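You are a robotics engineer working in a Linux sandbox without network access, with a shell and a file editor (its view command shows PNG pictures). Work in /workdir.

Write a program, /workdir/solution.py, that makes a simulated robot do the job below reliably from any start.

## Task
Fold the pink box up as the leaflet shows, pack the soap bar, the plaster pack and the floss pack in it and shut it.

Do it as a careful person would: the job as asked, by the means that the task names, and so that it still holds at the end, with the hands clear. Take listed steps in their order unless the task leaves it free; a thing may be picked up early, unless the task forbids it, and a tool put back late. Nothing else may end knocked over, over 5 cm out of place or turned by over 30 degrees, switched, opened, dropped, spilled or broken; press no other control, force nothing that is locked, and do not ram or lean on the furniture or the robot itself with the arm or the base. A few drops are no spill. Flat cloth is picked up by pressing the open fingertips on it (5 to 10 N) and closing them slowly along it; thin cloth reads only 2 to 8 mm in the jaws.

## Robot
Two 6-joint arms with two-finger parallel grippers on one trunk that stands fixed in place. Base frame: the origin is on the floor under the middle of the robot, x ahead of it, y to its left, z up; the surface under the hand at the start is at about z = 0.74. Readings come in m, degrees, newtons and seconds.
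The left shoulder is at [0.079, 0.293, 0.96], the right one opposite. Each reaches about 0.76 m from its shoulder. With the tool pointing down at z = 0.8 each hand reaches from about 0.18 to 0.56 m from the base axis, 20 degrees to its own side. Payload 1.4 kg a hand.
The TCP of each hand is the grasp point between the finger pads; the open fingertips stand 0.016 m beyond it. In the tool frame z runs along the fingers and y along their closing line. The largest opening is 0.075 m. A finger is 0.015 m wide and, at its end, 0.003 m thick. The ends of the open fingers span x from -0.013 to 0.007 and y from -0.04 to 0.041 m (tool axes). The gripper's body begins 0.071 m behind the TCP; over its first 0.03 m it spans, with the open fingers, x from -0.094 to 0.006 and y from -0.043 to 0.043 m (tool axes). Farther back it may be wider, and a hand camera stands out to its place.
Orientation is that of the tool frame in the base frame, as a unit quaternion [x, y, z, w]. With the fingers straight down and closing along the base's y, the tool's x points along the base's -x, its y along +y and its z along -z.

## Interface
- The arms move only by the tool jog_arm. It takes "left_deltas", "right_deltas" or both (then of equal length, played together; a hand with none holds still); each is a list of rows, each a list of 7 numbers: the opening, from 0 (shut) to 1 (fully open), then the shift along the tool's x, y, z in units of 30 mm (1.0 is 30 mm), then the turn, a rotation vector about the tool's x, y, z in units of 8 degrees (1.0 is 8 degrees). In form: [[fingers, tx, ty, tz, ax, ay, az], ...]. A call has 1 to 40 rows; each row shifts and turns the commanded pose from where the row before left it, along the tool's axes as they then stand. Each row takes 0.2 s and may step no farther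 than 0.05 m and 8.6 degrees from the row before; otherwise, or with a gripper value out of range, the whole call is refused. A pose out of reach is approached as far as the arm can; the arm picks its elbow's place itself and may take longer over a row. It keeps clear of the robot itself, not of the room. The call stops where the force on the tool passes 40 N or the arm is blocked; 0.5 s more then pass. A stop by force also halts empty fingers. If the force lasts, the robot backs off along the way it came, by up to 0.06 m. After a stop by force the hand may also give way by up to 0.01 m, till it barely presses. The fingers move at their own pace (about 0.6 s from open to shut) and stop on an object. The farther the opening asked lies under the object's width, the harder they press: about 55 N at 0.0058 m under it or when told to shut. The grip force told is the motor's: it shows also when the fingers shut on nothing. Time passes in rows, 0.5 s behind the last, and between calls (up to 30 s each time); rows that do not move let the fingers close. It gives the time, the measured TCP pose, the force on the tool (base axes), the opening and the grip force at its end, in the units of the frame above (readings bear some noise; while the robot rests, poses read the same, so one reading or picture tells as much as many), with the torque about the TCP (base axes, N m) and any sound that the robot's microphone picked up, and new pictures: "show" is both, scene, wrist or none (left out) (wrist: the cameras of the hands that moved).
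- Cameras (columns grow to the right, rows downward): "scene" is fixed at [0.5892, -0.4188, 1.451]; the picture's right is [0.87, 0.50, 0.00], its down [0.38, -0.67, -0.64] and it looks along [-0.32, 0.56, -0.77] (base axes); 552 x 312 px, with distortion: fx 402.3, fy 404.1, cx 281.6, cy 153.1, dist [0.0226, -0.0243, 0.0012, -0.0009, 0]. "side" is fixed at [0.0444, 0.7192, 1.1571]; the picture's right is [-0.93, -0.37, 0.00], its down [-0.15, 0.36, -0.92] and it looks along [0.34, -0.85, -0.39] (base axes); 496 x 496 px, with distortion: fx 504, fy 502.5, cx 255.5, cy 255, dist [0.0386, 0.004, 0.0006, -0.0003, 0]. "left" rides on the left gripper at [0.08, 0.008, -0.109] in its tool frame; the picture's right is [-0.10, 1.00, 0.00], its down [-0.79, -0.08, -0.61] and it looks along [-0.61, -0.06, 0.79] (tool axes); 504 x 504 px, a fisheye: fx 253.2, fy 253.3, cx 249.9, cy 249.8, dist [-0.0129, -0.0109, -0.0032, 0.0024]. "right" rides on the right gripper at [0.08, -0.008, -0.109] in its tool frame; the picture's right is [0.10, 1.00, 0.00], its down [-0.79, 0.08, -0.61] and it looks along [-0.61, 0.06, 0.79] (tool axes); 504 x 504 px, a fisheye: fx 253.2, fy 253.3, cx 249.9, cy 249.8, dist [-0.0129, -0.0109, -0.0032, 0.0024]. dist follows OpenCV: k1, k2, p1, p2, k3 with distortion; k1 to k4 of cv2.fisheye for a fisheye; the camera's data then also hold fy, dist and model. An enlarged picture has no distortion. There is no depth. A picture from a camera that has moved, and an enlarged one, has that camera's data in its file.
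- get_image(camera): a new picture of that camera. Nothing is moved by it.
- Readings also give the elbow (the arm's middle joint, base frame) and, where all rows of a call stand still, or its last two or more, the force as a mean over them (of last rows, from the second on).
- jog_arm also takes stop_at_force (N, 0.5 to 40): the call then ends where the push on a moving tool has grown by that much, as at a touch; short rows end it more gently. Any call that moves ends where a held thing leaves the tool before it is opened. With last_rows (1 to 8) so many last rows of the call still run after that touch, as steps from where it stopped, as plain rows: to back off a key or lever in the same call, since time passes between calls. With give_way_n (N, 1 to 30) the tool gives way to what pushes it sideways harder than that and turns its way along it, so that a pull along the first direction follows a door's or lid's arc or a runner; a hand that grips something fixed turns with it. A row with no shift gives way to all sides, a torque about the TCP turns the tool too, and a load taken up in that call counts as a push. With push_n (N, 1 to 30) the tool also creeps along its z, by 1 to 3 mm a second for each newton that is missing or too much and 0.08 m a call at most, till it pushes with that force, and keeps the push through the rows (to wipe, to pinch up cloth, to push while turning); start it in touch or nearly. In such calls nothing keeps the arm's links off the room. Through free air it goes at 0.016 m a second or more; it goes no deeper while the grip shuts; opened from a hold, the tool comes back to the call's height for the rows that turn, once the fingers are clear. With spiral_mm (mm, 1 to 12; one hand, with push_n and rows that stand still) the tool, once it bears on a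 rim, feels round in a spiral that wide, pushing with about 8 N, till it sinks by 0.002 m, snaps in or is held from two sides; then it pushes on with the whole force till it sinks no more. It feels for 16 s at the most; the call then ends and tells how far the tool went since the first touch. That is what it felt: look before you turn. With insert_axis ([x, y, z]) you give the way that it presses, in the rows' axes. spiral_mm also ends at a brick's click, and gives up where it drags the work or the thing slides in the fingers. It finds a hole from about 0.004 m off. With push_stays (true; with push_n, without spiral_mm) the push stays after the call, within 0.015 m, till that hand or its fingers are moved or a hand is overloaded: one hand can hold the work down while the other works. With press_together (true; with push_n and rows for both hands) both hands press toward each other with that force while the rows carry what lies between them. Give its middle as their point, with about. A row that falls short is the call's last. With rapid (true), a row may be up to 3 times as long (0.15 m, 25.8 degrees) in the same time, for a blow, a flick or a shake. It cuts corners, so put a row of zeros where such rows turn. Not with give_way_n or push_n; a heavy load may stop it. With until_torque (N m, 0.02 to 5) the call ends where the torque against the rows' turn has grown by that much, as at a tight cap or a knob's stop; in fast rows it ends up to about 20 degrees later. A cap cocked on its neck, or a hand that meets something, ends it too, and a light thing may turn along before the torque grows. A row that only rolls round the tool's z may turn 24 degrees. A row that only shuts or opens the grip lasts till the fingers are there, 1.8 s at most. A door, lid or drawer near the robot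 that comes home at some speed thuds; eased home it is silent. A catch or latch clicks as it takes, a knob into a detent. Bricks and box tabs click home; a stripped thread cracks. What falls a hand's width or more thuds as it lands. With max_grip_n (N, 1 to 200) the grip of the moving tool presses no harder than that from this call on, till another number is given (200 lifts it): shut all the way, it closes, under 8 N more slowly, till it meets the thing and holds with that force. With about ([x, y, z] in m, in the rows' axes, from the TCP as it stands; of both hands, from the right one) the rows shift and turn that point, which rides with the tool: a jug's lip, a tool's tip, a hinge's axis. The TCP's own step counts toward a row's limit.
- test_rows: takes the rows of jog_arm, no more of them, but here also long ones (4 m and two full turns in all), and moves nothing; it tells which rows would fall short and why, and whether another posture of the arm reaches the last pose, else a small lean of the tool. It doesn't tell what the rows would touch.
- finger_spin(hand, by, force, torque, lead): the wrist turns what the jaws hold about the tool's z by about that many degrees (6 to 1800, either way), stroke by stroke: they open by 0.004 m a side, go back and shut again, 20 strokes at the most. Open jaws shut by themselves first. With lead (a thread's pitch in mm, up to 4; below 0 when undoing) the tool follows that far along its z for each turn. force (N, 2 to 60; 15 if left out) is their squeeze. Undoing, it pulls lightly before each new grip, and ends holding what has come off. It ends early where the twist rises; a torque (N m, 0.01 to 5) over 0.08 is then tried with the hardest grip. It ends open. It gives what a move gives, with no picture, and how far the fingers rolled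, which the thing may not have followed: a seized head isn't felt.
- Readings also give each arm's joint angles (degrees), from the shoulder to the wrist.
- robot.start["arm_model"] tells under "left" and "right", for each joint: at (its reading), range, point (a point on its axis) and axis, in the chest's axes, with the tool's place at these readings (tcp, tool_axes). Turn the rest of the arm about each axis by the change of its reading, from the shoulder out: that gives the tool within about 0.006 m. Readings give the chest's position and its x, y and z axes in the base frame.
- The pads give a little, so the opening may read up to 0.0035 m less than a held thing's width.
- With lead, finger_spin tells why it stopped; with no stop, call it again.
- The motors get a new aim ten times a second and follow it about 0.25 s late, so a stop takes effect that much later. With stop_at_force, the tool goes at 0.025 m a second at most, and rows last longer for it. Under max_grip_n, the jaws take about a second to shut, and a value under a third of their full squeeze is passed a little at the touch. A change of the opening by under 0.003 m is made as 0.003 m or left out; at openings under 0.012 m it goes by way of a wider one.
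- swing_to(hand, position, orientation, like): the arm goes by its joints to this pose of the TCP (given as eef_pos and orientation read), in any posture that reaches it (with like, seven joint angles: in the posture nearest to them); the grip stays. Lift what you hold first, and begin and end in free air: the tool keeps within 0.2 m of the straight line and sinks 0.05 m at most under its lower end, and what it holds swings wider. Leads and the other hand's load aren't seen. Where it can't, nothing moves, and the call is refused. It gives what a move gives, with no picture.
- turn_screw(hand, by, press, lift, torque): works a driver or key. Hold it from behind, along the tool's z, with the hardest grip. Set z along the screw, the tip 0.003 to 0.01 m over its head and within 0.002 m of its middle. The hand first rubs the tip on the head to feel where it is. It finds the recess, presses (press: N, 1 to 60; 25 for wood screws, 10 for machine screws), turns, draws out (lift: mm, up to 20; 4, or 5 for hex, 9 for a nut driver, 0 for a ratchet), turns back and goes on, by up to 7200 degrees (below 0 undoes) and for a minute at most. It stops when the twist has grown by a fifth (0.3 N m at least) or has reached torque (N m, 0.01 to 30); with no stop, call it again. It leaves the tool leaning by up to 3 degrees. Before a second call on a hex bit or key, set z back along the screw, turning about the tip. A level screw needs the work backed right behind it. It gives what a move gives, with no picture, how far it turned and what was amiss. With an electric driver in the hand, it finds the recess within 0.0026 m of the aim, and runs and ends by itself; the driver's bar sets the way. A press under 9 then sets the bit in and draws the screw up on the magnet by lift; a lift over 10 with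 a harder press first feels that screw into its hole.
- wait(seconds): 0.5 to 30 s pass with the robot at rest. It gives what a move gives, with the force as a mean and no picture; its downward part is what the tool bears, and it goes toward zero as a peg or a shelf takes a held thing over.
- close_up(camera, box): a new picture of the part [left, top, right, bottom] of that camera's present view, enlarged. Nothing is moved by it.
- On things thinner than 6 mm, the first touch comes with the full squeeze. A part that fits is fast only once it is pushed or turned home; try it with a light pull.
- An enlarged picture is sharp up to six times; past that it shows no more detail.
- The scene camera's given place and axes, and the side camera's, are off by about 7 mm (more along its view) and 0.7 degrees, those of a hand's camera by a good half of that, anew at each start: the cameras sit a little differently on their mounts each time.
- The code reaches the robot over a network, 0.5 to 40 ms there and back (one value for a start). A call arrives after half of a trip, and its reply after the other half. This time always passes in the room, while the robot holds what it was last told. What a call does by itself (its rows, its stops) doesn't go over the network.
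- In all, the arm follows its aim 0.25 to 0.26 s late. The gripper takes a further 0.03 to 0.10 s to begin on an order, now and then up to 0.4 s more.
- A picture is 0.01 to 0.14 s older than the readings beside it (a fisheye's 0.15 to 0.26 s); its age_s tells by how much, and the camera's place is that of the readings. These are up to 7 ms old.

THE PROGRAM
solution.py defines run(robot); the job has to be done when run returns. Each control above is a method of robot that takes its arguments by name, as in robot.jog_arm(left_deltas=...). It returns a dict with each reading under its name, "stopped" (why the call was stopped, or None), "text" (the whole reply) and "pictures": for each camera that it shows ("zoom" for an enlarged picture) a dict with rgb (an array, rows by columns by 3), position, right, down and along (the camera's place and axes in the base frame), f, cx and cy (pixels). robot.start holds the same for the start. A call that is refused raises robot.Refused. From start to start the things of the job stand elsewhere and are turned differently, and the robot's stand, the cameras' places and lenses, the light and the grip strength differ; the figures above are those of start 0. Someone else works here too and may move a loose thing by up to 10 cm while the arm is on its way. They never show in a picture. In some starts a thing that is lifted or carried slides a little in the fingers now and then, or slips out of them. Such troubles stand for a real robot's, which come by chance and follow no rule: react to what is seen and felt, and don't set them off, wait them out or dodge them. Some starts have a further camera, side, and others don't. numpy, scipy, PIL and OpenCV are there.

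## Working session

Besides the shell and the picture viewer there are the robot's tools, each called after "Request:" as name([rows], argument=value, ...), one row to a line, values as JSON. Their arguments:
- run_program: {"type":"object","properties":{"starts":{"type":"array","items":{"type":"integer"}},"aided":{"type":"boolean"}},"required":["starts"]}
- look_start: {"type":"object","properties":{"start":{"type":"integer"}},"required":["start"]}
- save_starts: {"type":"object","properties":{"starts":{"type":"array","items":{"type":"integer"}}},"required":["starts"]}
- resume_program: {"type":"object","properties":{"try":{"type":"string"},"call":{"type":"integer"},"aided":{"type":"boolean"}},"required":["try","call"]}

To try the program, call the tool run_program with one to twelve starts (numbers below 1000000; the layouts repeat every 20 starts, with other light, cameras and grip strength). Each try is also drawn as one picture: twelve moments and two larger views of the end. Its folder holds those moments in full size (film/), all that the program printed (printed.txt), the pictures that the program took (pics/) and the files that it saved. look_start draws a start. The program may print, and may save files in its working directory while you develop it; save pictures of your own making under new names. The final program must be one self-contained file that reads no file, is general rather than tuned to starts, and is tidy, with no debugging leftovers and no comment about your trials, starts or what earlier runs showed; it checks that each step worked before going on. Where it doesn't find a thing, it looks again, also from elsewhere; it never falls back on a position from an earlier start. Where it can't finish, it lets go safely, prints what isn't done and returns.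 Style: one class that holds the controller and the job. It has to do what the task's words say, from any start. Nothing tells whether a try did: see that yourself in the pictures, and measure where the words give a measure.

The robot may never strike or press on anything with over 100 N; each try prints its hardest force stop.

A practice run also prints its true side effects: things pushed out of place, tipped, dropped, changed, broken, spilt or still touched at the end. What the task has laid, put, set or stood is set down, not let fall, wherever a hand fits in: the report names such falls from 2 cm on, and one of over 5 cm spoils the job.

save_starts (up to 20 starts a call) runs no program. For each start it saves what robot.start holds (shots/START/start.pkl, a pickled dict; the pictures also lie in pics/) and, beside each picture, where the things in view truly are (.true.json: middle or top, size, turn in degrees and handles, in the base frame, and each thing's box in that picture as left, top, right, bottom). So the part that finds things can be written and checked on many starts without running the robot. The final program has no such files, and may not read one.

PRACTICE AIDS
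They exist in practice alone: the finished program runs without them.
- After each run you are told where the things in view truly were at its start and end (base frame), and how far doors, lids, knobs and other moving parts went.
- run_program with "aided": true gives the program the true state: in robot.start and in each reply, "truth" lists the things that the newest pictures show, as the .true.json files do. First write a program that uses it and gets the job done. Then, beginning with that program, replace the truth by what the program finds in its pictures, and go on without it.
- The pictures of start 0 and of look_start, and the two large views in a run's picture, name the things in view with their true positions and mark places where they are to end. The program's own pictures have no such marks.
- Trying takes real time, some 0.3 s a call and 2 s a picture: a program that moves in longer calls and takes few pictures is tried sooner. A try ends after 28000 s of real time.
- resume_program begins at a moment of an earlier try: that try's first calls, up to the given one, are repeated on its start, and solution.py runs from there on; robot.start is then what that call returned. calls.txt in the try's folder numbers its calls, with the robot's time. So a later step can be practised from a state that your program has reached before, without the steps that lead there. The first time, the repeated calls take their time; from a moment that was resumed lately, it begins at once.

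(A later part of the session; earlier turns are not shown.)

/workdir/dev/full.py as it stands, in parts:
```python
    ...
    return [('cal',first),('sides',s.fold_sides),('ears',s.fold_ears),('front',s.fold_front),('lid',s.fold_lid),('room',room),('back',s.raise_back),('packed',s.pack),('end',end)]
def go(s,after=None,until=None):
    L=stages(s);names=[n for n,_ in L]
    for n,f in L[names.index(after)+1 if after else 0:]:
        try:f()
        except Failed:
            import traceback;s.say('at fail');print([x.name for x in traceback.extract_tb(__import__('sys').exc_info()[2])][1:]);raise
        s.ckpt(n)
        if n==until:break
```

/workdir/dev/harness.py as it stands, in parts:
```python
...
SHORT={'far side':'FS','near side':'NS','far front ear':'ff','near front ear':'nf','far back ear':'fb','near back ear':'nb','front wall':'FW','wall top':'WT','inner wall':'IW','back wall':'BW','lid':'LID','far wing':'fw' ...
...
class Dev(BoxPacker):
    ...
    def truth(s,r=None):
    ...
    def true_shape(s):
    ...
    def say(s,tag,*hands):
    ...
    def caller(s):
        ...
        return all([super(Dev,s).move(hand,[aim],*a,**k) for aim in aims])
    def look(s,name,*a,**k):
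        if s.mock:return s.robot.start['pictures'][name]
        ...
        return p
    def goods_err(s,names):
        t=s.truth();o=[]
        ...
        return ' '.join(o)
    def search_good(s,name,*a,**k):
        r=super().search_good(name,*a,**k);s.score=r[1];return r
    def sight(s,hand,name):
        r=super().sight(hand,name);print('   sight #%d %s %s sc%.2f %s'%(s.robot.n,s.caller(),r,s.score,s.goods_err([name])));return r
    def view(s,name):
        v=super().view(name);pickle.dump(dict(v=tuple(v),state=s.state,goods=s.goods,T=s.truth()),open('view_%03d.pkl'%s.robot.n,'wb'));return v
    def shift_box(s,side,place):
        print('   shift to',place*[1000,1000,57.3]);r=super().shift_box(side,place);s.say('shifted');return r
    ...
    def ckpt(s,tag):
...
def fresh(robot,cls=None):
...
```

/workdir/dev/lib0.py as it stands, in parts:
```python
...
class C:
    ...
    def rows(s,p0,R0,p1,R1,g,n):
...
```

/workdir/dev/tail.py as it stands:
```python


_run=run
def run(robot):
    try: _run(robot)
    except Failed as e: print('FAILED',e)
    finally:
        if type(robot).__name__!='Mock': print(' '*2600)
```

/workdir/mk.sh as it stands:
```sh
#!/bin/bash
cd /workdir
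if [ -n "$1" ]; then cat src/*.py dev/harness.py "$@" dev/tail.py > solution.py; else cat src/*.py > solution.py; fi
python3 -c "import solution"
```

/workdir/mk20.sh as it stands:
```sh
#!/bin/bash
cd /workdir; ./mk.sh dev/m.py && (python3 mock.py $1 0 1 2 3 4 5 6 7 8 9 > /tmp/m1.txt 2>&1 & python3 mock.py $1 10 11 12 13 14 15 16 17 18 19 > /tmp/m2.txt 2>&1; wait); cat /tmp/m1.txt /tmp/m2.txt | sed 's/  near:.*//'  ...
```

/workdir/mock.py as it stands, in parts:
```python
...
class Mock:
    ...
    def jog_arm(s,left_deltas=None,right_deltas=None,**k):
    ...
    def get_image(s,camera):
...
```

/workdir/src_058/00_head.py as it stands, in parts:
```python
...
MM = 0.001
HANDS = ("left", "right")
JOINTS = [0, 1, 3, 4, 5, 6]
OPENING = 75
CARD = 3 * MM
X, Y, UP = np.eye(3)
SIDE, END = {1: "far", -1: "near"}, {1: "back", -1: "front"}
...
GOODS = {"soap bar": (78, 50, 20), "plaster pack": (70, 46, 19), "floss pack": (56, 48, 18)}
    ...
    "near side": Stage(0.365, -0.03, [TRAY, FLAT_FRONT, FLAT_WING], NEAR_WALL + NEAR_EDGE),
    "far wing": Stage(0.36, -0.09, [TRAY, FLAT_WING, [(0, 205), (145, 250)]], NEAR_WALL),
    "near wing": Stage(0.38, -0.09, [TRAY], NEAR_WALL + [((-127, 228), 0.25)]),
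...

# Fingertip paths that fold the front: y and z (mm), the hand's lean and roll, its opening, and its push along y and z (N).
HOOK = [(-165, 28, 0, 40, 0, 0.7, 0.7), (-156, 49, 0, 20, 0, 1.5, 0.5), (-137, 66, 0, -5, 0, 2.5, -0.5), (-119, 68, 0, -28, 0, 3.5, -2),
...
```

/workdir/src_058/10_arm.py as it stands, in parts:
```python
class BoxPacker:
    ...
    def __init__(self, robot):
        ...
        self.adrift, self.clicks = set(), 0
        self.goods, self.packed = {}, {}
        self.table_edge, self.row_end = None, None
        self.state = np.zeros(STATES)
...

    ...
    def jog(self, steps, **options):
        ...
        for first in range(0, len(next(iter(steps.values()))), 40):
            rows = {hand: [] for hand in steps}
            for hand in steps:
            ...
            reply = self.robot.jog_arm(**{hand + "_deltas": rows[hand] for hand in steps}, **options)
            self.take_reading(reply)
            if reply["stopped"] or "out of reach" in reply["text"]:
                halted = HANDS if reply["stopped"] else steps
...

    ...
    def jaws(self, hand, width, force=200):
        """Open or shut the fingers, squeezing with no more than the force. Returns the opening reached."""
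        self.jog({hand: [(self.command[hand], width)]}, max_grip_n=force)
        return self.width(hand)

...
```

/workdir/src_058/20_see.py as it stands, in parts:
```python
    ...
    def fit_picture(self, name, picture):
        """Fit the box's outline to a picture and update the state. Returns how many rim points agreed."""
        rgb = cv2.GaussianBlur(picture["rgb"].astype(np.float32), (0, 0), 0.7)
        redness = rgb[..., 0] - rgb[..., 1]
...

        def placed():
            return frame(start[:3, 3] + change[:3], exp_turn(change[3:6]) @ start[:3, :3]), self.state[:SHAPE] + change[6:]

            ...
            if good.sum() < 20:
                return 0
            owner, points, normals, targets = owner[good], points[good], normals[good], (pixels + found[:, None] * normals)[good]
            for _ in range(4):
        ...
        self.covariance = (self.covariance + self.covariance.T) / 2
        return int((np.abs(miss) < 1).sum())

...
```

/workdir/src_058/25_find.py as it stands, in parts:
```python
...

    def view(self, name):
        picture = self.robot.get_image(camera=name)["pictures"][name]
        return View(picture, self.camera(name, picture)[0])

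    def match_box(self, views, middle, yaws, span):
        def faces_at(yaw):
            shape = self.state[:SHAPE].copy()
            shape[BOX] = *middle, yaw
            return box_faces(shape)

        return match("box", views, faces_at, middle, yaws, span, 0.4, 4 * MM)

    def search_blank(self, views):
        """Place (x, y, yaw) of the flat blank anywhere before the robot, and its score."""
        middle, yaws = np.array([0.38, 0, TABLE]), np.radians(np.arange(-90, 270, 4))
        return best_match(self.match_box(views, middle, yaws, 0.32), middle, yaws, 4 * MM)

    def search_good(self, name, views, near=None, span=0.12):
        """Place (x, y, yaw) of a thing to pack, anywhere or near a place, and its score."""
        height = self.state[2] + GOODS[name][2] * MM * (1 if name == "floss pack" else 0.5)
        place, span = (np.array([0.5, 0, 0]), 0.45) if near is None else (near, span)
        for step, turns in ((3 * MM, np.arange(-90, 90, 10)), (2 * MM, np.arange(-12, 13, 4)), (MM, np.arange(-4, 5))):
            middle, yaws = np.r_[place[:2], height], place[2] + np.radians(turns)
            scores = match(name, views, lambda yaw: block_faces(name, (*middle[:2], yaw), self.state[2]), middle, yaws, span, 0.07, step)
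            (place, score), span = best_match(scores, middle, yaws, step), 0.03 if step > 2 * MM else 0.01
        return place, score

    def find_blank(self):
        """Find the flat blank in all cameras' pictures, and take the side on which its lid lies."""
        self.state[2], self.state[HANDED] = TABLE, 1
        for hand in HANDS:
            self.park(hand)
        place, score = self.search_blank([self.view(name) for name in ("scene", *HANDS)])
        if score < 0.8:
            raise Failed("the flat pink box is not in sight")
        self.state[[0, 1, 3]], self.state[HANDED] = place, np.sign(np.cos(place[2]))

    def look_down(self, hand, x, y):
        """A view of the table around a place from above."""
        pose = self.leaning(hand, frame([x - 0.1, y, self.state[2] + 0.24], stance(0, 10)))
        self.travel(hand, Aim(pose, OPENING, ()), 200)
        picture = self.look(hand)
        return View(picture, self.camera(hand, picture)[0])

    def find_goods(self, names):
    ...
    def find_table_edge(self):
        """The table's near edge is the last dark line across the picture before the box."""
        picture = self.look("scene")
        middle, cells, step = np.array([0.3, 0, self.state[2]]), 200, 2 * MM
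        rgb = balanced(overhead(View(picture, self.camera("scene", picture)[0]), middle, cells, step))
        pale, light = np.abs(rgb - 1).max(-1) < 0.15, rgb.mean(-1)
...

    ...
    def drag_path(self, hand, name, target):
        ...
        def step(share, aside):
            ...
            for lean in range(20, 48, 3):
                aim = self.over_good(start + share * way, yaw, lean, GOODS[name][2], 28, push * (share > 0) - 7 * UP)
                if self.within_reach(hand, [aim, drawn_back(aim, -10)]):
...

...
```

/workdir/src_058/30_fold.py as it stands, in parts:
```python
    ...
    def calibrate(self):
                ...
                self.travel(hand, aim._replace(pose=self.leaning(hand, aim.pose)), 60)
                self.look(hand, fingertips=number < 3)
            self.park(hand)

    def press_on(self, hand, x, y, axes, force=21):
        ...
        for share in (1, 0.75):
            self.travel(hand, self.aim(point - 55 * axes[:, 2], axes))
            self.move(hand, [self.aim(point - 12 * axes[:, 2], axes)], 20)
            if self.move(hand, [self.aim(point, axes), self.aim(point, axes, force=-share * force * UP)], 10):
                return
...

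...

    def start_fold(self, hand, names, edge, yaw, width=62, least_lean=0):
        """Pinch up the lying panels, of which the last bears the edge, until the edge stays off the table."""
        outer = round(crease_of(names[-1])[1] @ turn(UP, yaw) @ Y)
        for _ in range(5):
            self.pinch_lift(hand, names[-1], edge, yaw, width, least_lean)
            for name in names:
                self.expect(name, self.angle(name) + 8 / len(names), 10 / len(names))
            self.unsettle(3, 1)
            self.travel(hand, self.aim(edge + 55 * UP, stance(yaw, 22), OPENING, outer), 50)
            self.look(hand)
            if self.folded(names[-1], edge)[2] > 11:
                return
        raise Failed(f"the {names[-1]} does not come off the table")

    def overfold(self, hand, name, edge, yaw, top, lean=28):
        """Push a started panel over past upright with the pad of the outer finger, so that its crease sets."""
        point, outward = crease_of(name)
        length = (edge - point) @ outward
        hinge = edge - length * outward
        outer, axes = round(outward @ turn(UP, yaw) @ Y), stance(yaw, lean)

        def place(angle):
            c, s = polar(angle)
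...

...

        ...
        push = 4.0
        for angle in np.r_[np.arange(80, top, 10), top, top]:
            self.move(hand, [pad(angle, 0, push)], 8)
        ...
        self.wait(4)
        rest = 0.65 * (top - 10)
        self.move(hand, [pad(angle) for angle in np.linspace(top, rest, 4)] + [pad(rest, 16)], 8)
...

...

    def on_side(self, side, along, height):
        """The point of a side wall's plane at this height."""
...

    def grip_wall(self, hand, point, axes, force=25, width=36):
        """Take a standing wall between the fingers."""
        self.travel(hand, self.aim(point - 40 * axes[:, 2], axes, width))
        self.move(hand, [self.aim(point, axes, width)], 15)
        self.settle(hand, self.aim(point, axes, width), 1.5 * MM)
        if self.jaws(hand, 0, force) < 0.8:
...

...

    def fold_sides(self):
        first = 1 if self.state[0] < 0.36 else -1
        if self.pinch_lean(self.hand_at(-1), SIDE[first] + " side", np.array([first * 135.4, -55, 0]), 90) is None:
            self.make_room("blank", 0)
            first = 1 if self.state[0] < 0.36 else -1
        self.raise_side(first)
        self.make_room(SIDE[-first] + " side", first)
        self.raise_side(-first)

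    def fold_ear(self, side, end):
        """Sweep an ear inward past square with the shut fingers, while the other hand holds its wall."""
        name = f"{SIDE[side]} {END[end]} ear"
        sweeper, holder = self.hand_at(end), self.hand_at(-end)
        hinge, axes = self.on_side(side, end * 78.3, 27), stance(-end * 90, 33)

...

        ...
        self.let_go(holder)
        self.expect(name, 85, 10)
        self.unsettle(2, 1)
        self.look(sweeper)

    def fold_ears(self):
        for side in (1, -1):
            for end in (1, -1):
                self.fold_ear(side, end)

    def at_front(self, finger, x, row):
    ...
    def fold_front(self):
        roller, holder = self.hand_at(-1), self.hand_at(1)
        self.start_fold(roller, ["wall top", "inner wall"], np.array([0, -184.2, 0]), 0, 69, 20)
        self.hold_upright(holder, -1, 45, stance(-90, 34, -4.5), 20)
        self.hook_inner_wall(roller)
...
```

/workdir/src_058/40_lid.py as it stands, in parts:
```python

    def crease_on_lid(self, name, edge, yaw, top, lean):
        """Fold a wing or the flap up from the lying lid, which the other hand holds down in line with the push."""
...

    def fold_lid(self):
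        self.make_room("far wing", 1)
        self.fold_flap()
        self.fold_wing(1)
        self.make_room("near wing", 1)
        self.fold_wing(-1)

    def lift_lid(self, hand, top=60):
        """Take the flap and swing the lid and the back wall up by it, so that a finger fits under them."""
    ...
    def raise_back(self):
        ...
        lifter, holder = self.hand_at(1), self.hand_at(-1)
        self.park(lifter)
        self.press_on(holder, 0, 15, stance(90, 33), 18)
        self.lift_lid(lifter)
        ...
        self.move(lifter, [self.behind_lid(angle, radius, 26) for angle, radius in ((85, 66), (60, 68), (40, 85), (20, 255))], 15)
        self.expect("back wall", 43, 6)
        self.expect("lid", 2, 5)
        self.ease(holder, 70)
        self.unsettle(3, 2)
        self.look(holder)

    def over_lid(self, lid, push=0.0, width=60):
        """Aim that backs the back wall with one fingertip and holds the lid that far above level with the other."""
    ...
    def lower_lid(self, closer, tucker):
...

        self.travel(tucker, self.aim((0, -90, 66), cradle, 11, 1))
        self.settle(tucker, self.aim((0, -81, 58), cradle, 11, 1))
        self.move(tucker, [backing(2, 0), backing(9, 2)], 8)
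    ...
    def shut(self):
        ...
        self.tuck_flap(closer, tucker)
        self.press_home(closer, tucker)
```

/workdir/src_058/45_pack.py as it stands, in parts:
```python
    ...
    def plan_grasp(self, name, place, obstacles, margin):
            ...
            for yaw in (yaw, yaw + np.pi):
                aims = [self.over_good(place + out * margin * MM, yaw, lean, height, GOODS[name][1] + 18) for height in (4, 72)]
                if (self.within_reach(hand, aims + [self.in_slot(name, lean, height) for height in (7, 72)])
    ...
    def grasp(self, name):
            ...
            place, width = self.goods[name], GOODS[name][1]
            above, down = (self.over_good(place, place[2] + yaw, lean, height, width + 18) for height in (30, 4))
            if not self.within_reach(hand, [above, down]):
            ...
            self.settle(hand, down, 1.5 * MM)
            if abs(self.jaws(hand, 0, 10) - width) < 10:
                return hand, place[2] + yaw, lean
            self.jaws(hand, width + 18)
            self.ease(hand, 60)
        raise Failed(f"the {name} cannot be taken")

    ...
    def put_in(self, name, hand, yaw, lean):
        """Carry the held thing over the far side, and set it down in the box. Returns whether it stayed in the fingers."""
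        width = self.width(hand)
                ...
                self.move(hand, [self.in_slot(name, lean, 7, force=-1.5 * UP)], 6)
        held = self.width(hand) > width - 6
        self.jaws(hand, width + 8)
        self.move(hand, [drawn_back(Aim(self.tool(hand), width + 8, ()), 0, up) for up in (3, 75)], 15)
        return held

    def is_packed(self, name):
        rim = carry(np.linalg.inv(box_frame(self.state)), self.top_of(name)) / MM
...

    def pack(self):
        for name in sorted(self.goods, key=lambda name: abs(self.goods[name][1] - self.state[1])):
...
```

```bash
cd /workdir && python3 - <<'EOF'
import re
def sub(path, old, new, n=1):
    s=open(path).read()
    assert s.count(old)>=1,(path,old)
    if n==1: assert s.count(old)==1,(path,old,s.count(old))
    open(path,'w').write(s.replace(old,new))
def cut(path, start, end, new):
    s=open(path).read();a=s.index(start);b=s.index(end,a) if end else len(s)
    open(path,'w').write(s[:a]+new+s[b:])

# ---- head
sub('src/00_head.py','''    "far wing": Stage(''','''    "front": Stage(0.365, -0.03, [TRAY, FLAT_FRONT, FLAT_WING], NEAR_WALL),
    "far wing": Stage(''')
sub('src/00_head.py','''# Fingertip paths that fold the front''','''# How a panel is creased from the table: the end whose hand pushes, the point of the edge (mm) with that hand's yaw, opening
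# and lean, the degrees to which it is pushed, at which it comes to rest, and the least that will do, and the other hand's hold.
Crease = namedtuple("Crease", "end edge yaw width lean top rest least hold axes")
FOLDS = {
    "far side": Crease(-1, (135.4, -55, 0), 90, 62, 28, 143, 78, 74, (15, 52), (-90, 33, 0)),
    "near side": Crease(-1, (-135.4, -55, 0), 90, 62, 28, 143, 78, 74, (-15, 52), (-90, 33, 0)),
    "far wing": Crease(1, (122.8, 228, 0), -90, 54, 30, 156, 93, 87, (0, 187), (0, 0, 40)),
    "near wing": Crease(1, (-122.8, 228, 0), -90, 54, 30, 156, 93, 87, (0, 187), (0, 0, 40)),
    "flap": Crease(1, (0, 324, 0), 0, 54, 8, 110, 62, 50, (0, 187), (0, 0, 40)),
}

# Fingertip paths that fold the front''')

# ---- arm
sub('src/10_arm.py','''        self.goods, self.packed = {}, {}
''','''        self.goods, self.packed, self.carried = {}, {}, None
''')
cut('src/10_arm.py','''            rows = {hand: [] for hand in steps}''','''            self.take_reading(reply)
            if reply["stopped"]''','''            rows, command, opening = {hand: [] for hand in steps}, dict(self.command), dict(self.opening)
            for hand in steps:
                for pose, width in steps[hand][first:first + 40]:
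                    step = np.linalg.inv(command[hand]) @ pose
                    shift, twist = step[:3, 3], log_turn(step[:3, :3])
                    rows[hand].append([float(v) for v in (width / OPENING, *(shift / 0.03), *(np.degrees(twist) / 8))])
                    command[hand], opening[hand] = command[hand] @ nudge(np.r_[shift, twist]), width
            reply = self.robot.jog_arm(**{hand + "_deltas": rows[hand] for hand in steps}, **options)
            self.command, self.opening = command, opening
''')
sub('src/10_arm.py','''        self.jog({hand: [(self.command[hand], width)]}, max_grip_n=force)''','''        self.jog({hand: [(self.command[hand], min(width, OPENING))]}, max_grip_n=force)''')

# ---- see
cut('src/20_see.py','''        """Fit the box's outline to a picture and update the state. Returns''','''        rgb = cv2.GaussianBlur(picture''','''        """Fit the box's outline to a picture and update the state."""
''')
sub('src/20_see.py','''                return 0
''','''                return
''')
cut('src/20_see.py','''        return int((np.abs(miss) < 1).sum())''',None,'''
    def view(self, name):
        """A picture taken at rest, and the true pose of its camera."""
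        self.wait(0.5)
        return self.placed(name, self.robot.get_image(camera=name)["pictures"][name])

    def placed(self, name, picture):
        return View(picture, self.camera(name, picture)[0])

    def fit_view(self, name, view):
        """Fit the box to a view. Returns the misfit that is left."""
        self.fit_picture(name, view.picture)
        return misfit(self.placed(name, view.picture), self.state).sum()

    def look(self, hand, view=None):
        """Learn from a hand's camera how the box stands. Fails if it has been moved, so that the step begins anew."""
        view = view or self.view(hand)
        before = self.state.copy(), self.covariance.copy()
        miss = self.fit_view(hand, view)
        if miss > 0.04:
            fitted, self.state, self.covariance = (self.state, self.covariance), before[0].copy(), before[1].copy()
            self.search_box([view])
            if self.fit_view(hand, view) > 0.6 * miss:
                self.state, self.covariance = fitted if miss < 0.25 else before
            if miss >= 0.25 or np.linalg.norm(self.state[:2] - fitted[0][:2]) > 15 * MM:
                raise Failed("the box is not where it was")
        return self.placed(hand, view.picture)

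    def inspect(self, hand, name, degrees):
        """Look whether a crease stands at about these degrees or has sprung back, and measure it."""
        view = self.view(hand)

        def cost(share):
            self.expect(name, share * degrees, 8)
            return misfit(view, self.state).sum() - 0.012 * share

        self.expect(name, min((1, 0.6, 0.3, 0), key=cost) * degrees, 8)
        self.unsettle(2, 1)
        self.look(hand, view)
''')
sub('src/20_see.py','def placed():','def shifted():');sub('src/20_see.py','placed()','shifted()',2)

# ---- find
cut('src/25_find.py','''    def view(self, name):''','''    def match_box''','')
sub('src/25_find.py','''    def search_good(''','''    def search_box(self, views):
        """Take the box to stand at the place near its last one that fits the views best."""
        for span, turns in ((0.12, np.arange(-36, 37, 6)), (0.03, np.arange(-6, 7, 3))):
            middle, yaws = self.state[:3].copy(), self.state[3] + np.radians(turns)
            self.state[[0, 1, 3]] = best_match(self.match_box(views, middle, yaws, span), middle, yaws, 4 * MM)[0]
        self.unsettle(8, 4)

    def search_good(''')
sub('src/25_find.py','''    def look_down(''','''    def find_box(self):
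        """Find the box again, with the hands parked."""
        views = {name: self.view(name) for name in ("scene", *HANDS)}
        self.search_box(views.values())
        for name, view in views.items():
            self.fit_picture(name, view.picture)

    def look_down(''')
sub('src/25_find.py','''        picture = self.look(hand)
        return View(picture, self.camera(hand, picture)[0])
''','''        return self.look(hand)
''')
sub('src/25_find.py','''        picture = self.look("scene")
''','''        picture = self.view("scene").picture
        self.fit_picture("scene", picture)
''')
sub('src/25_find.py','overhead(View(picture, self.camera("scene", picture)[0]), middle','overhead(self.placed("scene", picture), middle')
sub('src/25_find.py','GOODS[name][2], 28, push','GOODS[name][2], GOODS[name][1] - 14, push')

# ---- fold
sub('src/30_fold.py','''                self.look(hand, fingertips=number < 3)
''','''                picture = self.view(hand).picture
                if number < 3:
                    self.find_fingertips(hand, picture)
                self.look(hand, self.placed(hand, picture))
''')
sub('src/30_fold.py','''            self.travel(hand, self.aim(point - 55 * axes[:, 2], axes))
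''','''            self.travel(hand, self.aim(point - 55 * axes[:, 2], axes))
            self.look(hand)
''')
cut('src/30_fold.py','''        for _ in range(5):
            self.pinch_lift''','''    def overfold''','''        for _ in range(5):
            if self.folded(names[-1], edge)[2] <= 11:
                self.pinch_lift(hand, names[-1], edge, yaw, width, least_lean)
                for name in names:
                    self.expect(name, self.angle(name) + 8 / len(names), 10 / len(names))
                self.unsettle(3, 1)
                self.travel(hand, self.aim(edge + 55 * UP, stance(yaw, 22), OPENING, outer), 50)
                self.look(hand)
        if self.folded(names[-1], edge)[2] <= 11:
            raise Failed(f"the {names[-1]} does not come off the table")

''')
cut('src/30_fold.py','''    def overfold(''','''        point, outward = crease_of(name)
        length''','''    def overfold(self, hand, name):
        """Push a started panel over past upright with the pad of the outer finger, so that its crease sets."""
        fold = FOLDS[name]
        edge = np.array(fold.edge)
''')
sub('src/30_fold.py','''round(outward @ turn(UP, yaw) @ Y), stance(yaw, lean)

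        def place''','''round(outward @ turn(UP, fold.yaw) @ Y), stance(fold.yaw, fold.lean)

        def place''')
sub('src/30_fold.py','np.r_[np.arange(80, top, 10), top, top]','np.r_[np.arange(80, fold.top, 10), fold.top, fold.top]')
cut('src/30_fold.py','''        rest = 0.65 * (top - 10)''','''    def on_side''','''        self.move(hand, [pad(angle) for angle in np.linspace(fold.top, fold.rest, 4)] + [pad(fold.rest, 16)], 8)
        self.expect(name, fold.rest, 6)

    def crease(self, name):
        """Fold a side, a wing or the flap up from the table, while the other hand holds the card down."""
        fold = FOLDS[name]
        pusher, holder = self.hand_at(fold.end), self.hand_at(-fold.end)
        for _ in range(2):
            if self.angle(name) < fold.least:
                self.park(holder)
                self.start_fold(pusher, [name], np.array(fold.edge), fold.yaw, fold.width)
                self.press_on(holder, *fold.hold, stance(*fold.axes))
                self.overfold(pusher, name)
                self.ease(holder, 0, 50)
                self.inspect(pusher, name, fold.rest)
                self.park(holder)
        if self.angle(name) < fold.least - 8:
            raise Failed(f"the {name} does not stay up")

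''')
sub('src/30_fold.py','def start_fold(self, hand, names, edge, yaw, width=62, least_lean=0)','def start_fold(self, hand, names, edge, yaw, width, least_lean=0)')
cut('src/30_fold.py','''    def grip_wall(''','''        self.move(hand, [self.aim(point, axes, width)], 15)''','''    def grip_wall(self, hand, point, axes, force=25, width=36):
        """Take a standing wall between the fingers."""
        self.travel(hand, self.aim(point - 40 * axes[:, 2], axes, width))
        self.look(hand)
''')
cut('src/30_fold.py','''    def fold_sides(self):''','''    def fold_ear(''','''    def fold_sides(self):
        """Begin with the side that is within reach; the box is then slid by it to where the other is."""
        def first_side():
            return max((1, -1), key=lambda side: (self.angle(SIDE[side] + " side") // 10, side * (0.36 - self.state[0])))

        name = SIDE[first_side()] + " side"
        if self.angle(name) < 10 and self.pinch_lean(self.hand_at(-1), name, np.array(FOLDS[name].edge), 90) is None:
            self.make_room("blank", 0)
        first = first_side()
        self.crease(SIDE[first] + " side")
        self.make_room(SIDE[-first] + " side", first)
        self.crease(SIDE[-first] + " side")

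''')
sub('src/30_fold.py','''self.angle(SIDE[side] + " side") // 10,''','''self.angle(SIDE[side] + " side") > 10,''')
sub('src/30_fold.py','''        self.expect(name, 85, 10)
        self.unsettle(2, 1)
        self.look(sweeper)

    def fold_ears(self):
        for side in (1, -1):
            for end in (1, -1):
                self.fold_ear(side, end)
''','''        self.inspect(sweeper, name, 85)

    def fold_ears(self):
        self.make_room("front", 1)
        for side, end in product((1, -1), (1, -1)):
            name = f"{SIDE[side]} {END[end]} ear"
            if self.angle(name) < 70:
                self.fold_ear(side, end)
            if self.angle(name) < 70:
                raise Failed(f"the {name} does not stay in")
''')
sub('src/30_fold.py','''        roller, holder = self.hand_at(-1), self.hand_at(1)
        self.start_fold''','''        roller, holder = self.hand_at(-1), self.hand_at(1)
        self.make_room("front", 1)
        self.start_fold''')

# ---- lid
cut('src/40_lid.py','''    def crease_on_lid''','''    def lift_lid''','''    def fold_lid(self):
        for stage, names in (("far wing", ("flap", "far wing")), ("near wing", ("near wing",))):
            if any(self.angle(name) < FOLDS[name].least for name in names):
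                self.make_room(stage, 1)
                for name in names:
                    self.crease(name)

''')
sub('src/40_lid.py','''        self.park(lifter)
        self.press_on(holder, 0, 15''','''        self.make_room("packing", 1)
        self.bring_within_reach()
        self.park(lifter)
        self.press_on(holder, 0, 15''')
sub('src/40_lid.py','''        self.expect("back wall", 43, 6)
        self.expect("lid", 2, 5)
        self.ease(holder, 70)
        self.unsettle(3, 2)
        self.look(holder)
''','''        self.expect("lid", 2, 5)
        self.ease(holder, 70)
        self.inspect(holder, "back wall", 43)
        if self.angle("back wall") < 28:
            raise Failed("the back wall does not stay up")
''')
sub('src/40_lid.py','''        self.travel(tucker, self.aim((0, -90, 66), cradle, 11, 1))
''','''        self.travel(tucker, self.aim((0, -110, 85), cradle, 11, 1))
        self.look(tucker)
        self.move(tucker, [self.aim((0, -90, 66), cradle, 11, 1)])
''')
sub('src/40_lid.py','''        self.press_home(closer, tucker)
''','''        self.press_home(closer, tucker)
        self.park(closer)
        for name, degrees in (("back wall", 88), ("flap", 86), ("far wing", 91), ("near wing", 91)):
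            self.expect(name, degrees, 3)
        self.travel(tucker, self.aim((-20, -90, 110), stance(0, 15, 20), OPENING))
        self.wait(3)
        self.inspect(tucker, "lid", 93)
        self.park(tucker)
        if self.angle("back wall") + self.angle("lid") < 172:
            raise Failed("the lid does not stay shut")
''')

# ---- pack
sub('src/45_pack.py','height, GOODS[name][1] + 18) for height in (4, 72)]','height, AGAPE) for height in (4, 72)]')
sub('src/45_pack.py','lean, height, width + 18) for height in (30, 4))','lean, height, AGAPE) for height in (30, 4))')
sub('src/45_pack.py','''            if abs(self.jaws(hand, 0, 10) - width) < 10:
                return hand, place[2] + yaw, lean
            self.jaws(hand, width + 18)
''','''            if abs(self.jaws(hand, 0, 10) - width) < 10:
                self.carried = hand, down._replace(width=0)
                return hand, place[2] + yaw, lean
            self.jaws(hand, AGAPE)
''')
sub('src/45_pack.py','''        self.jaws(hand, width + 8)
''','''        self.jaws(hand, width + 8)
        self.carried = None
''')
sub('src/00_head.py','OPENING = 75\n','OPENING, AGAPE = 75, 71\n')
cut('src/45_pack.py','''    def is_packed''','''    def pack(self)''','''    def is_inside(self, name):
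        x, y, _ = carry(np.linalg.inv(box_frame(self.state)), self.top_of(name).mean(0)) / MM
        return abs(x) < 60 and abs(y) < 55

    def pack_good(self, name):
        for _ in range(4):
            hand, yaw, lean = self.grasp(name)
            self.put_in(name, hand, yaw, lean)
            self.goods[name] = np.r_[carry(self.tool(hand), TIP * MM)[:2], self.state[3]]
            self.move(hand, [Aim(self.leaning(hand, drawn_back(Aim(self.tool(hand), 0, ()), 0, 15).pose), OPENING, ())])
            self.sight(hand, name)
            if self.is_inside(name):
                self.packed[name] = self.goods.pop(name)
                return
        raise Failed(f"the {name} does not stay in the box")

''')
sub('src/45_pack.py',''' and set it down in the box. Returns whether it stayed in the fingers."""''',''' and set it down in the box."""''')
sub('src/45_pack.py','''        held = self.width(hand) > width - 6
''','')
sub('src/45_pack.py','''        return held
''','')
open('src/50_job.py','w').write('''
    # ---------------------------------------------------------------- the job

    def set_up(self):
        self.find_blank()
        self.calibrate()
        self.survey()

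    def back_off(self):
        """Set down what is carried, let go of the box and park the hands."""
        if self.carried:
            (hand, aim), self.carried = self.carried, None
            self.travel(hand, aim, 72)
        for hand in HANDS:
            self.let_go(hand, self.width(hand) + 15)
        for hand in HANDS:
            self.park(hand, 200)

    def attempt(self, step, tries=4):
        """Do a step, and after a mishap find the box again and begin the step anew. Returns whether it got done."""
        for number in range(tries + 1):
            try:
                if number:
                    self.back_off()
                if number == tries:
                    break
                if number and step != self.set_up:
                    self.find_box()
                step()
                return True
            except (Failed, self.robot.Refused) as trouble:
                print(f"Mishap: {trouble}.")
        return False

    def steps(self):
        return {"find the box and the things": self.set_up, "fold the sides up": self.fold_sides, "fold the ears in": self.fold_ears,
                "roll the front wall": self.fold_front, "crease the lid's wings and flap": self.fold_lid,
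                "raise the back wall": self.raise_back, "pack the things": self.pack, "shut the lid": self.shut}

    def do_job(self):
        steps = self.steps()
        for number, step in enumerate(steps.values()):
            if not self.attempt(step):
                print("Not done:", "; ".join(list(steps)[number:]) + ".")
                return
        print("The box is folded, packed and shut.")


def run(robot):
    BoxPacker(robot).do_job()
''')
EOF
./mk.sh; cat dev/m.py
```

```text
def run(robot):
    s=fresh(robot);s.box_from_truth();T=robot.T
    s.goods={g:np.r_[T[g]['centre'][:2],np.radians(T[g]['yaw'])] for g in GOODS};s.row_end=max(s.top_of(g)[:,0].max() for g in GOODS)
    s.table_edge=round((T['soap bar']['centre'][0]-.35)*20)/20
    def sight(h,n):
        T[n]['centre'][:2]=s.goods[n][:2];T[n]['yaw']=np.degrees(s.goods[n][2]);return True
    s.sight=sight
    for nm in('shift_box','drag','drag_blank'):
        def w(*a,f=getattr(s,nm),nm=nm):
            print(' %s %s(%.0f %.0f %.0f)'%(nm[0].upper(),str(a[0])[:2],*(a[-1]*[1000,1000,57.3])),end='');return f(*a)
        setattr(s,nm,w)
    f0=s.folded;s.folded=lambda n,p:f0(n,p)+[0,0,20]
    wd=s.width;s.width=lambda h:48 if s.opening[h]==0 and s.packing else max(wd(h),1)
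    s.packing=False
    def step(f,*a):
        try:f(*a)
        except Failed as e:
            import traceback;print('   FAILED',e,[x.name for x in traceback.extract_tb(e.__traceback__)][1:]);raise
    step(s.calibrate);step(s.fold_sides);step(s.fold_ears)
    s.wait=lambda t:setattr(s,'clicks',2)
    step(s.fold_front);step(s.fold_lid);s.park(s.hand_at(1));step(s.make_room,'packing',1);step(s.bring_within_reach);[s.park(h) for h in HANDS];step(s.raise_back);s.packing=True;step(s.pack);s.packing=False
    for h in HANDS:s.park(h,200)
    step(s.shut)
```

```bash
cd /workdir && python3 - <<'EOF'
def sub(path, old, new):
    s=open(path).read()
    assert s.count(old)==1,(path,old,s.count(old))
    open(path,'w').write(s.replace(old,new))
def cut(path, start, end, new):
    s=open(path).read();a=s.index(start);b=s.index(end,a) if end else len(s)
    open(path,'w').write(s[:a]+new+s[b:])
cut('src/20_see.py','''        before = self.state.copy(), self.covariance.copy()''','''        return self.placed(hand, view.picture)''','''        before = self.state.copy(), self.covariance.copy()
        miss = self.fit_view(hand, view)
        if miss > 0.04:
            fitted, self.state, self.covariance = (self.state, self.covariance), before[0].copy(), before[1].copy()
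            self.search_box([view])
            if self.fit_view(hand, view) > 0.6 * miss:
                self.state, self.covariance = fitted if miss < 0.25 else before
            if miss >= 0.25 or np.linalg.norm(self.state[:2] - before[0][:2]) > 20 * MM:
                raise Failed("the box is not where it was")
''')
cut('dev/harness.py','''    def look(s,name,*a,**k):''','''    def goods_err''','''    def inspect(s,hand,name,degrees):
        if s.mock:return s.expect(name,degrees,3)
        return super().inspect(hand,name,degrees)
    def fit_view(s,name,view):
        r=super().fit_view(name,view);s.misses.append(round(r*1000));return r
    def look(s,name,view=None):
        if s.mock:return View(s.robot.start['pictures'][name],np.eye(4))
        view=view or BoxPacker.view(s,name);s.misses=[]
        before={k:(v.copy() if hasattr(v,'copy') else v) for k,v in s.__dict__.items() if k in('state','covariance','joints','slack')}
        t0=s.tool(name)
        try:return super().look(name,view)
        finally:
            sh=s.true_shape();d=s.state[:SHAPE]-sh;d[3]=(d[3]+np.pi)%(2*np.pi)-np.pi
            pickle.dump(dict(before,name=name,picture=view.picture,true=sh,after=s.state.copy(),reading={k:v for k,v in s.reading.items() if k not in('pictures','text')},model=s.model,chest=s.chest,mount=s.mount),open('look_%03d.pkl'%s.robot.n,'wb'))
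            if s.verbose:print('   look #%d %s %s: m%s err%s %.1f'%(s.robot.n,name,s.caller(),s.misses,d[:3]*1000,np.degrees(d[3])),*['%s%+.0f'%(SHORT[k],np.degrees(d[FOLD[k]])) for k in SHORT if abs(d[FOLD[k]])>0.035],'hand%s'%((s.tool(name)-t0)[:3,3]*1000))
    TAGS=dict(set_up='cal',fold_sides='sides',fold_ears='ears',fold_front='front',fold_lid='lid',raise_back='back',pack='packed',shut='end')
    def attempt(s,step,*a):
        class W:
            def __eq__(w,o):return step==o
            def __ne__(w,o):return step!=o
            def __call__(w):
                try:step()
                except Exception as e:
                    import traceback;s.say('MISHAP %s %s'%(type(e).__name__,[x.name for x in traceback.extract_tb(e.__traceback__)][1:]));raise
        r=super().attempt(W(),*a)
        if step.__name__ in('set_up','pack','shut') and r and not s.mock:print(s.goods_err(GOODS))
        if r:s.ckpt(s.TAGS[step.__name__])
        return r
    def crease(s,name):
        super().crease(name);s.say('creased '+name)
''')
cut('dev/harness.py','''    def view(s,name):''','''    def shift_box''','')
sub('dev/harness.py','''    def search_good(s,name,*a,**k):
        r=super().search_good(name,*a,**k);''','''    def search_good(s,name,views,*a,**k):
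        if not s.mock:pickle.dump(dict(v=[tuple(v) for v in views],name=name,a=a,state=s.state,goods=s.goods,T=s.truth()),open('view_%03d.pkl'%s.robot.n,'wb'))
        r=super().search_good(name,views,*a,**k);''')
open('dev/full.py','w').write('''def go(s,after=None,until=None):
    L=list(s.steps().values());names=[s.TAGS[f.__name__] for f in L]
    for n,f in list(zip(names,L))[names.index(after)+1 if after else 0:]:
        if not s.attempt(f):print('NOT DONE',n);return
        if n==until:break
    print('DONE')
''')
open('dev/fresh.py','w').write('''def run(robot):
    s=fresh(robot);s.truth(robot.start);go(s)
''')
cut('dev/m.py','''    step(s.fold_front)''',None,'''    step(s.fold_front);step(s.fold_lid);step(s.raise_back);s.packing=True;step(s.pack);s.packing=False
    step(s.shut)
''')
sub('dev/m.py','''s.folded=lambda n,p:f0(n,p)+[0,0,20]''','''s.folded=lambda n,p:f0(n,p)+[0,0,20*(s.angle(n)>2)]''')
EOF
df -h /workdir | tail -1; du -sh runs; time ./mk20.sh -
```

```text
/dev/vda        252G  2.3G   79G   3% /
865M	runs

0 D so(506 173 87) drag soap bar to [505.7 173. 87. ] S 1(355 -30 4) shift to [355. -30. 4.] S 1(335 -90 4) shift to [335. -90. 4.] S 1(360 -75 -4) shift to [360. -75. -4.] S 1(345 -25 0) shift to [345. -25. 0.] mock time 596
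1 D fl(504 -157 -81) drag floss pack to [ 504.1 -157. -81. ] S 1(350 30 176) shift to [350. 30. 176.] S 1(340 90 174) shift to [340. 90. 174.] S 1(340 60 188) shift to [340. 60. 188.] S 1(335 40 180) shift to [335. 40. 180.] mock time 606
2 D fl(505 -121 -79) drag floss pack to [ 505.1 -121. -79. ] S 1(365 -30 0) shift to [365. -30. 0.] S 1(345 -90 2) shift to [345. -90. 2.] S 1(370 -90 -2) shift to [370. -90. -2.] S 1(345 -40 0) shift to [345. -40. 0.] mock time 602
3 D pl(494 -45 -83) drag plaster pack to [493.6 -45. -83. ] D fl(495 -157 -116) drag floss pack to [ 495.2 -157. -116. ] S 1(350 -30 2) shift to [350. -30. 2.] S 1(335 -90 4) shift to [335. -90. 4.] S 1(360 -60 -4) shift to [360. -60. -4.] S 1(340 -40 0) shift to [340. -40. 0.] mock time 607
4 D [ (435 -30 4) S -1(395 -30 0) shift to [395. -30. 0.] S 1(395 -90 0) shift to [395. -90. 0.] S 1(405 -90 -6) shift to [405. -90. -6.] S 1(395 -40 0) shift to [395. -40. 0.] D pl(571 -60 -110) drag plaster pack to [ 571. -60. -110.] D fl(616 -140 -128) drag floss pack to [ 616. -140. -128.] D so(592 114 -66) drag soap bar to 
5 S 1(365 -30 0) shift to [365. -30. 0.] S 1(360 -90 0) shift to [360. -90. 0.] S 1(380 -90 0) shift to [380. -90. 0.] S 1(360 -40 0) shift to [360. -40. 0.] mock time 584
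6 D fl(499 -120 -66) drag floss pack to [ 499.3 -120. -66. ] S 1(350 -30 4) shift to [350. -30. 4.] S 1(345 -120 2) shift to [ 345. -120. 2.] S 1(365 -75 -2) shift to [365. -75. -2.] S 1(340 -40 0) shift to [340. -40. 0.] mock time 606
7 D fl(491 -178 -124) drag floss pack to [ 491.4 -178. -124. ] S 1(345 -45 4) shift to [345. -45. 4.] S 1(335 -75 6) shift to [335. -75. 6.] S 1(350 -60 -6) shift to [350. -60. -6.] S 1(340 -40 0) shift to [340. -40. 0.] mock time 602
8 D fl(576 -118 55) drag floss pack to [ 575.7 -118. 55. ] S -1(365 -30 0) shift to [365. -30. 0.] S 1(360 -90 0) shift to [360. -90. 0.] S 1(380 -90 0) shift to [380. -90. 0.] S 1(360 -40 0) shift to [360. -40. 0.] D pl(559 36 -73) drag plaster pack to [559. 36. -73.] D so(570 198 -83) drag soap bar to [570. 198. -83.] mock tim
9 S -1(365 -30 0) shift to [365. -30. 0.] S 1(360 -90 0) shift to [360. -90. 0.] S 1(380 -90 0) shift to [380. -90. 0.] S 1(360 -40 0) shift to [360. -40. 0.] D fl(577 -64 -113) drag floss pack to [ 577. -64. -113.] D pl(566 64 -76) drag plaster pack to [566. 64. -76.] D so(587 194 -78) drag soap bar to [587. 194. -78.] mock tim
10 S 1(365 -30 0) shift to [365. -30. 0.] S 1(360 -90 0) shift to [360. -90. 0.] S 1(380 -90 0) shift to [380. -90. 0.] S 1(360 -40 0) shift to [360. -40. 0.] D so(549 44 -82) drag soap bar to [549. 44. -82.] mock time 601
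11 D [ (435 -30 4) S -1(395 -30 0) shift to [395. -30. 0.] S 1(395 -90 0) shift to [395. -90. 0.] S 1(405 -90 -6) shift to [405. -90. -6.] S 1(395 -40 0) shift to [395. -40. 0.] D pl(601 -80 -130) drag plaster pack to [ 601. -80. -130.] D so(605 125 -55) drag soap bar to [605. 125. -55.] mock time 620
12 S 1(350 -30 2) shift to [350. -30. 2.] D pl(501 58 -95) drag plaster pack to [500.8 58. -95. ] S 1(345 -90 6) shift to [345. -90. 6.] S 1(370 -75 -2) shift to [370. -75. -2.] S 1(340 -40 0) shift to [340. -40. 0.] mock time 595
13 S -1(395 -30 0) shift to [395. -30. 0.] S 1(395 -90 0) shift to [395. -90. 0.] S 1(405 -90 -6) shift to [405. -90. -6.] S 1(395 -40 0) shift to [395. -40. 0.] D so(575 48 -61) drag soap bar to [575. 48. -61.] D fl(603 -139 -119) drag floss pack to [ 603. -139. -119.] D pl(644 194 2) drag plaster pack to [644. 194. 2.] mock ti
14 S 1(355 -30 0) shift to [355. -30. 0.] S 1(350 -75 0) shift to [350. -75. 0.] S 1(345 -75 -8) shift to [345. -75. -8.] S 1(340 -40 0) shift to [340. -40. 0.] mock time 584
15 S -1(395 -30 0) shift to [395. -30. 0.] S 1(395 -90 0) shift to [395. -90. 0.] S 1(405 -90 -6) shift to [405. -90. -6.] S 1(395 -40 0) shift to [395. -40. 0.] D pl(595 -111 -117) drag plaster pack to [ 595. -111. -117.] D so(604 101 -52) drag soap bar to [604. 101. -52.] mock time 610
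16 D fl(505 -211 -110) drag floss pack to [ 504.6 -211. -110. ] S 1(365 -30 0) shift to [365. -30. 0.] S 1(360 -90 0) shift to [360. -90. 0.] S 1(380 -90 0) shift to [380. -90. 0.] S 1(360 -40 0) shift to [360. -40. 0.] D so(552 71 -88) drag soap bar to [552. 71. -88.] mock time 607
17 D fl(496 -231 -68) drag floss pack to [ 496. -231. -68.] S 1(350 -30 2) shift to [350. -30. 2.] S 1(340 -75 2) shift to [340. -75. 2.] S 1(360 -75 -4) shift to [360. -75. -4.] S 1(345 -40 2) shift to [345. -40. 2.] mock time 597
18 S 1(365 -30 0) shift to [365. -30. 0.] S 1(360 -90 0) shift to [360. -90. 0.] S 1(380 -90 0) shift to [380. -90. 0.] S 1(360 -40 0) shift to [360. -40. 0.] D pl(526 4 -99) drag plaster pack to [526. 4. -99.] mock time 601
19 S 1(350 -30 6) shift to [350. -30. 6.] S 1(340 -90 2) shift to [340. -90. 2.] S 1(375 -120 0) shift to [ 375. -120. 0.] S 1(350 -40 2) shift to [350. -40. 2.] mock time 586
real	4m15.067s
user	7m45.695s
sys	0m0.544s
```

```bash
cd /workdir && ./mk.sh dev/full.py dev/fresh.py
```

```text
(no output)
```

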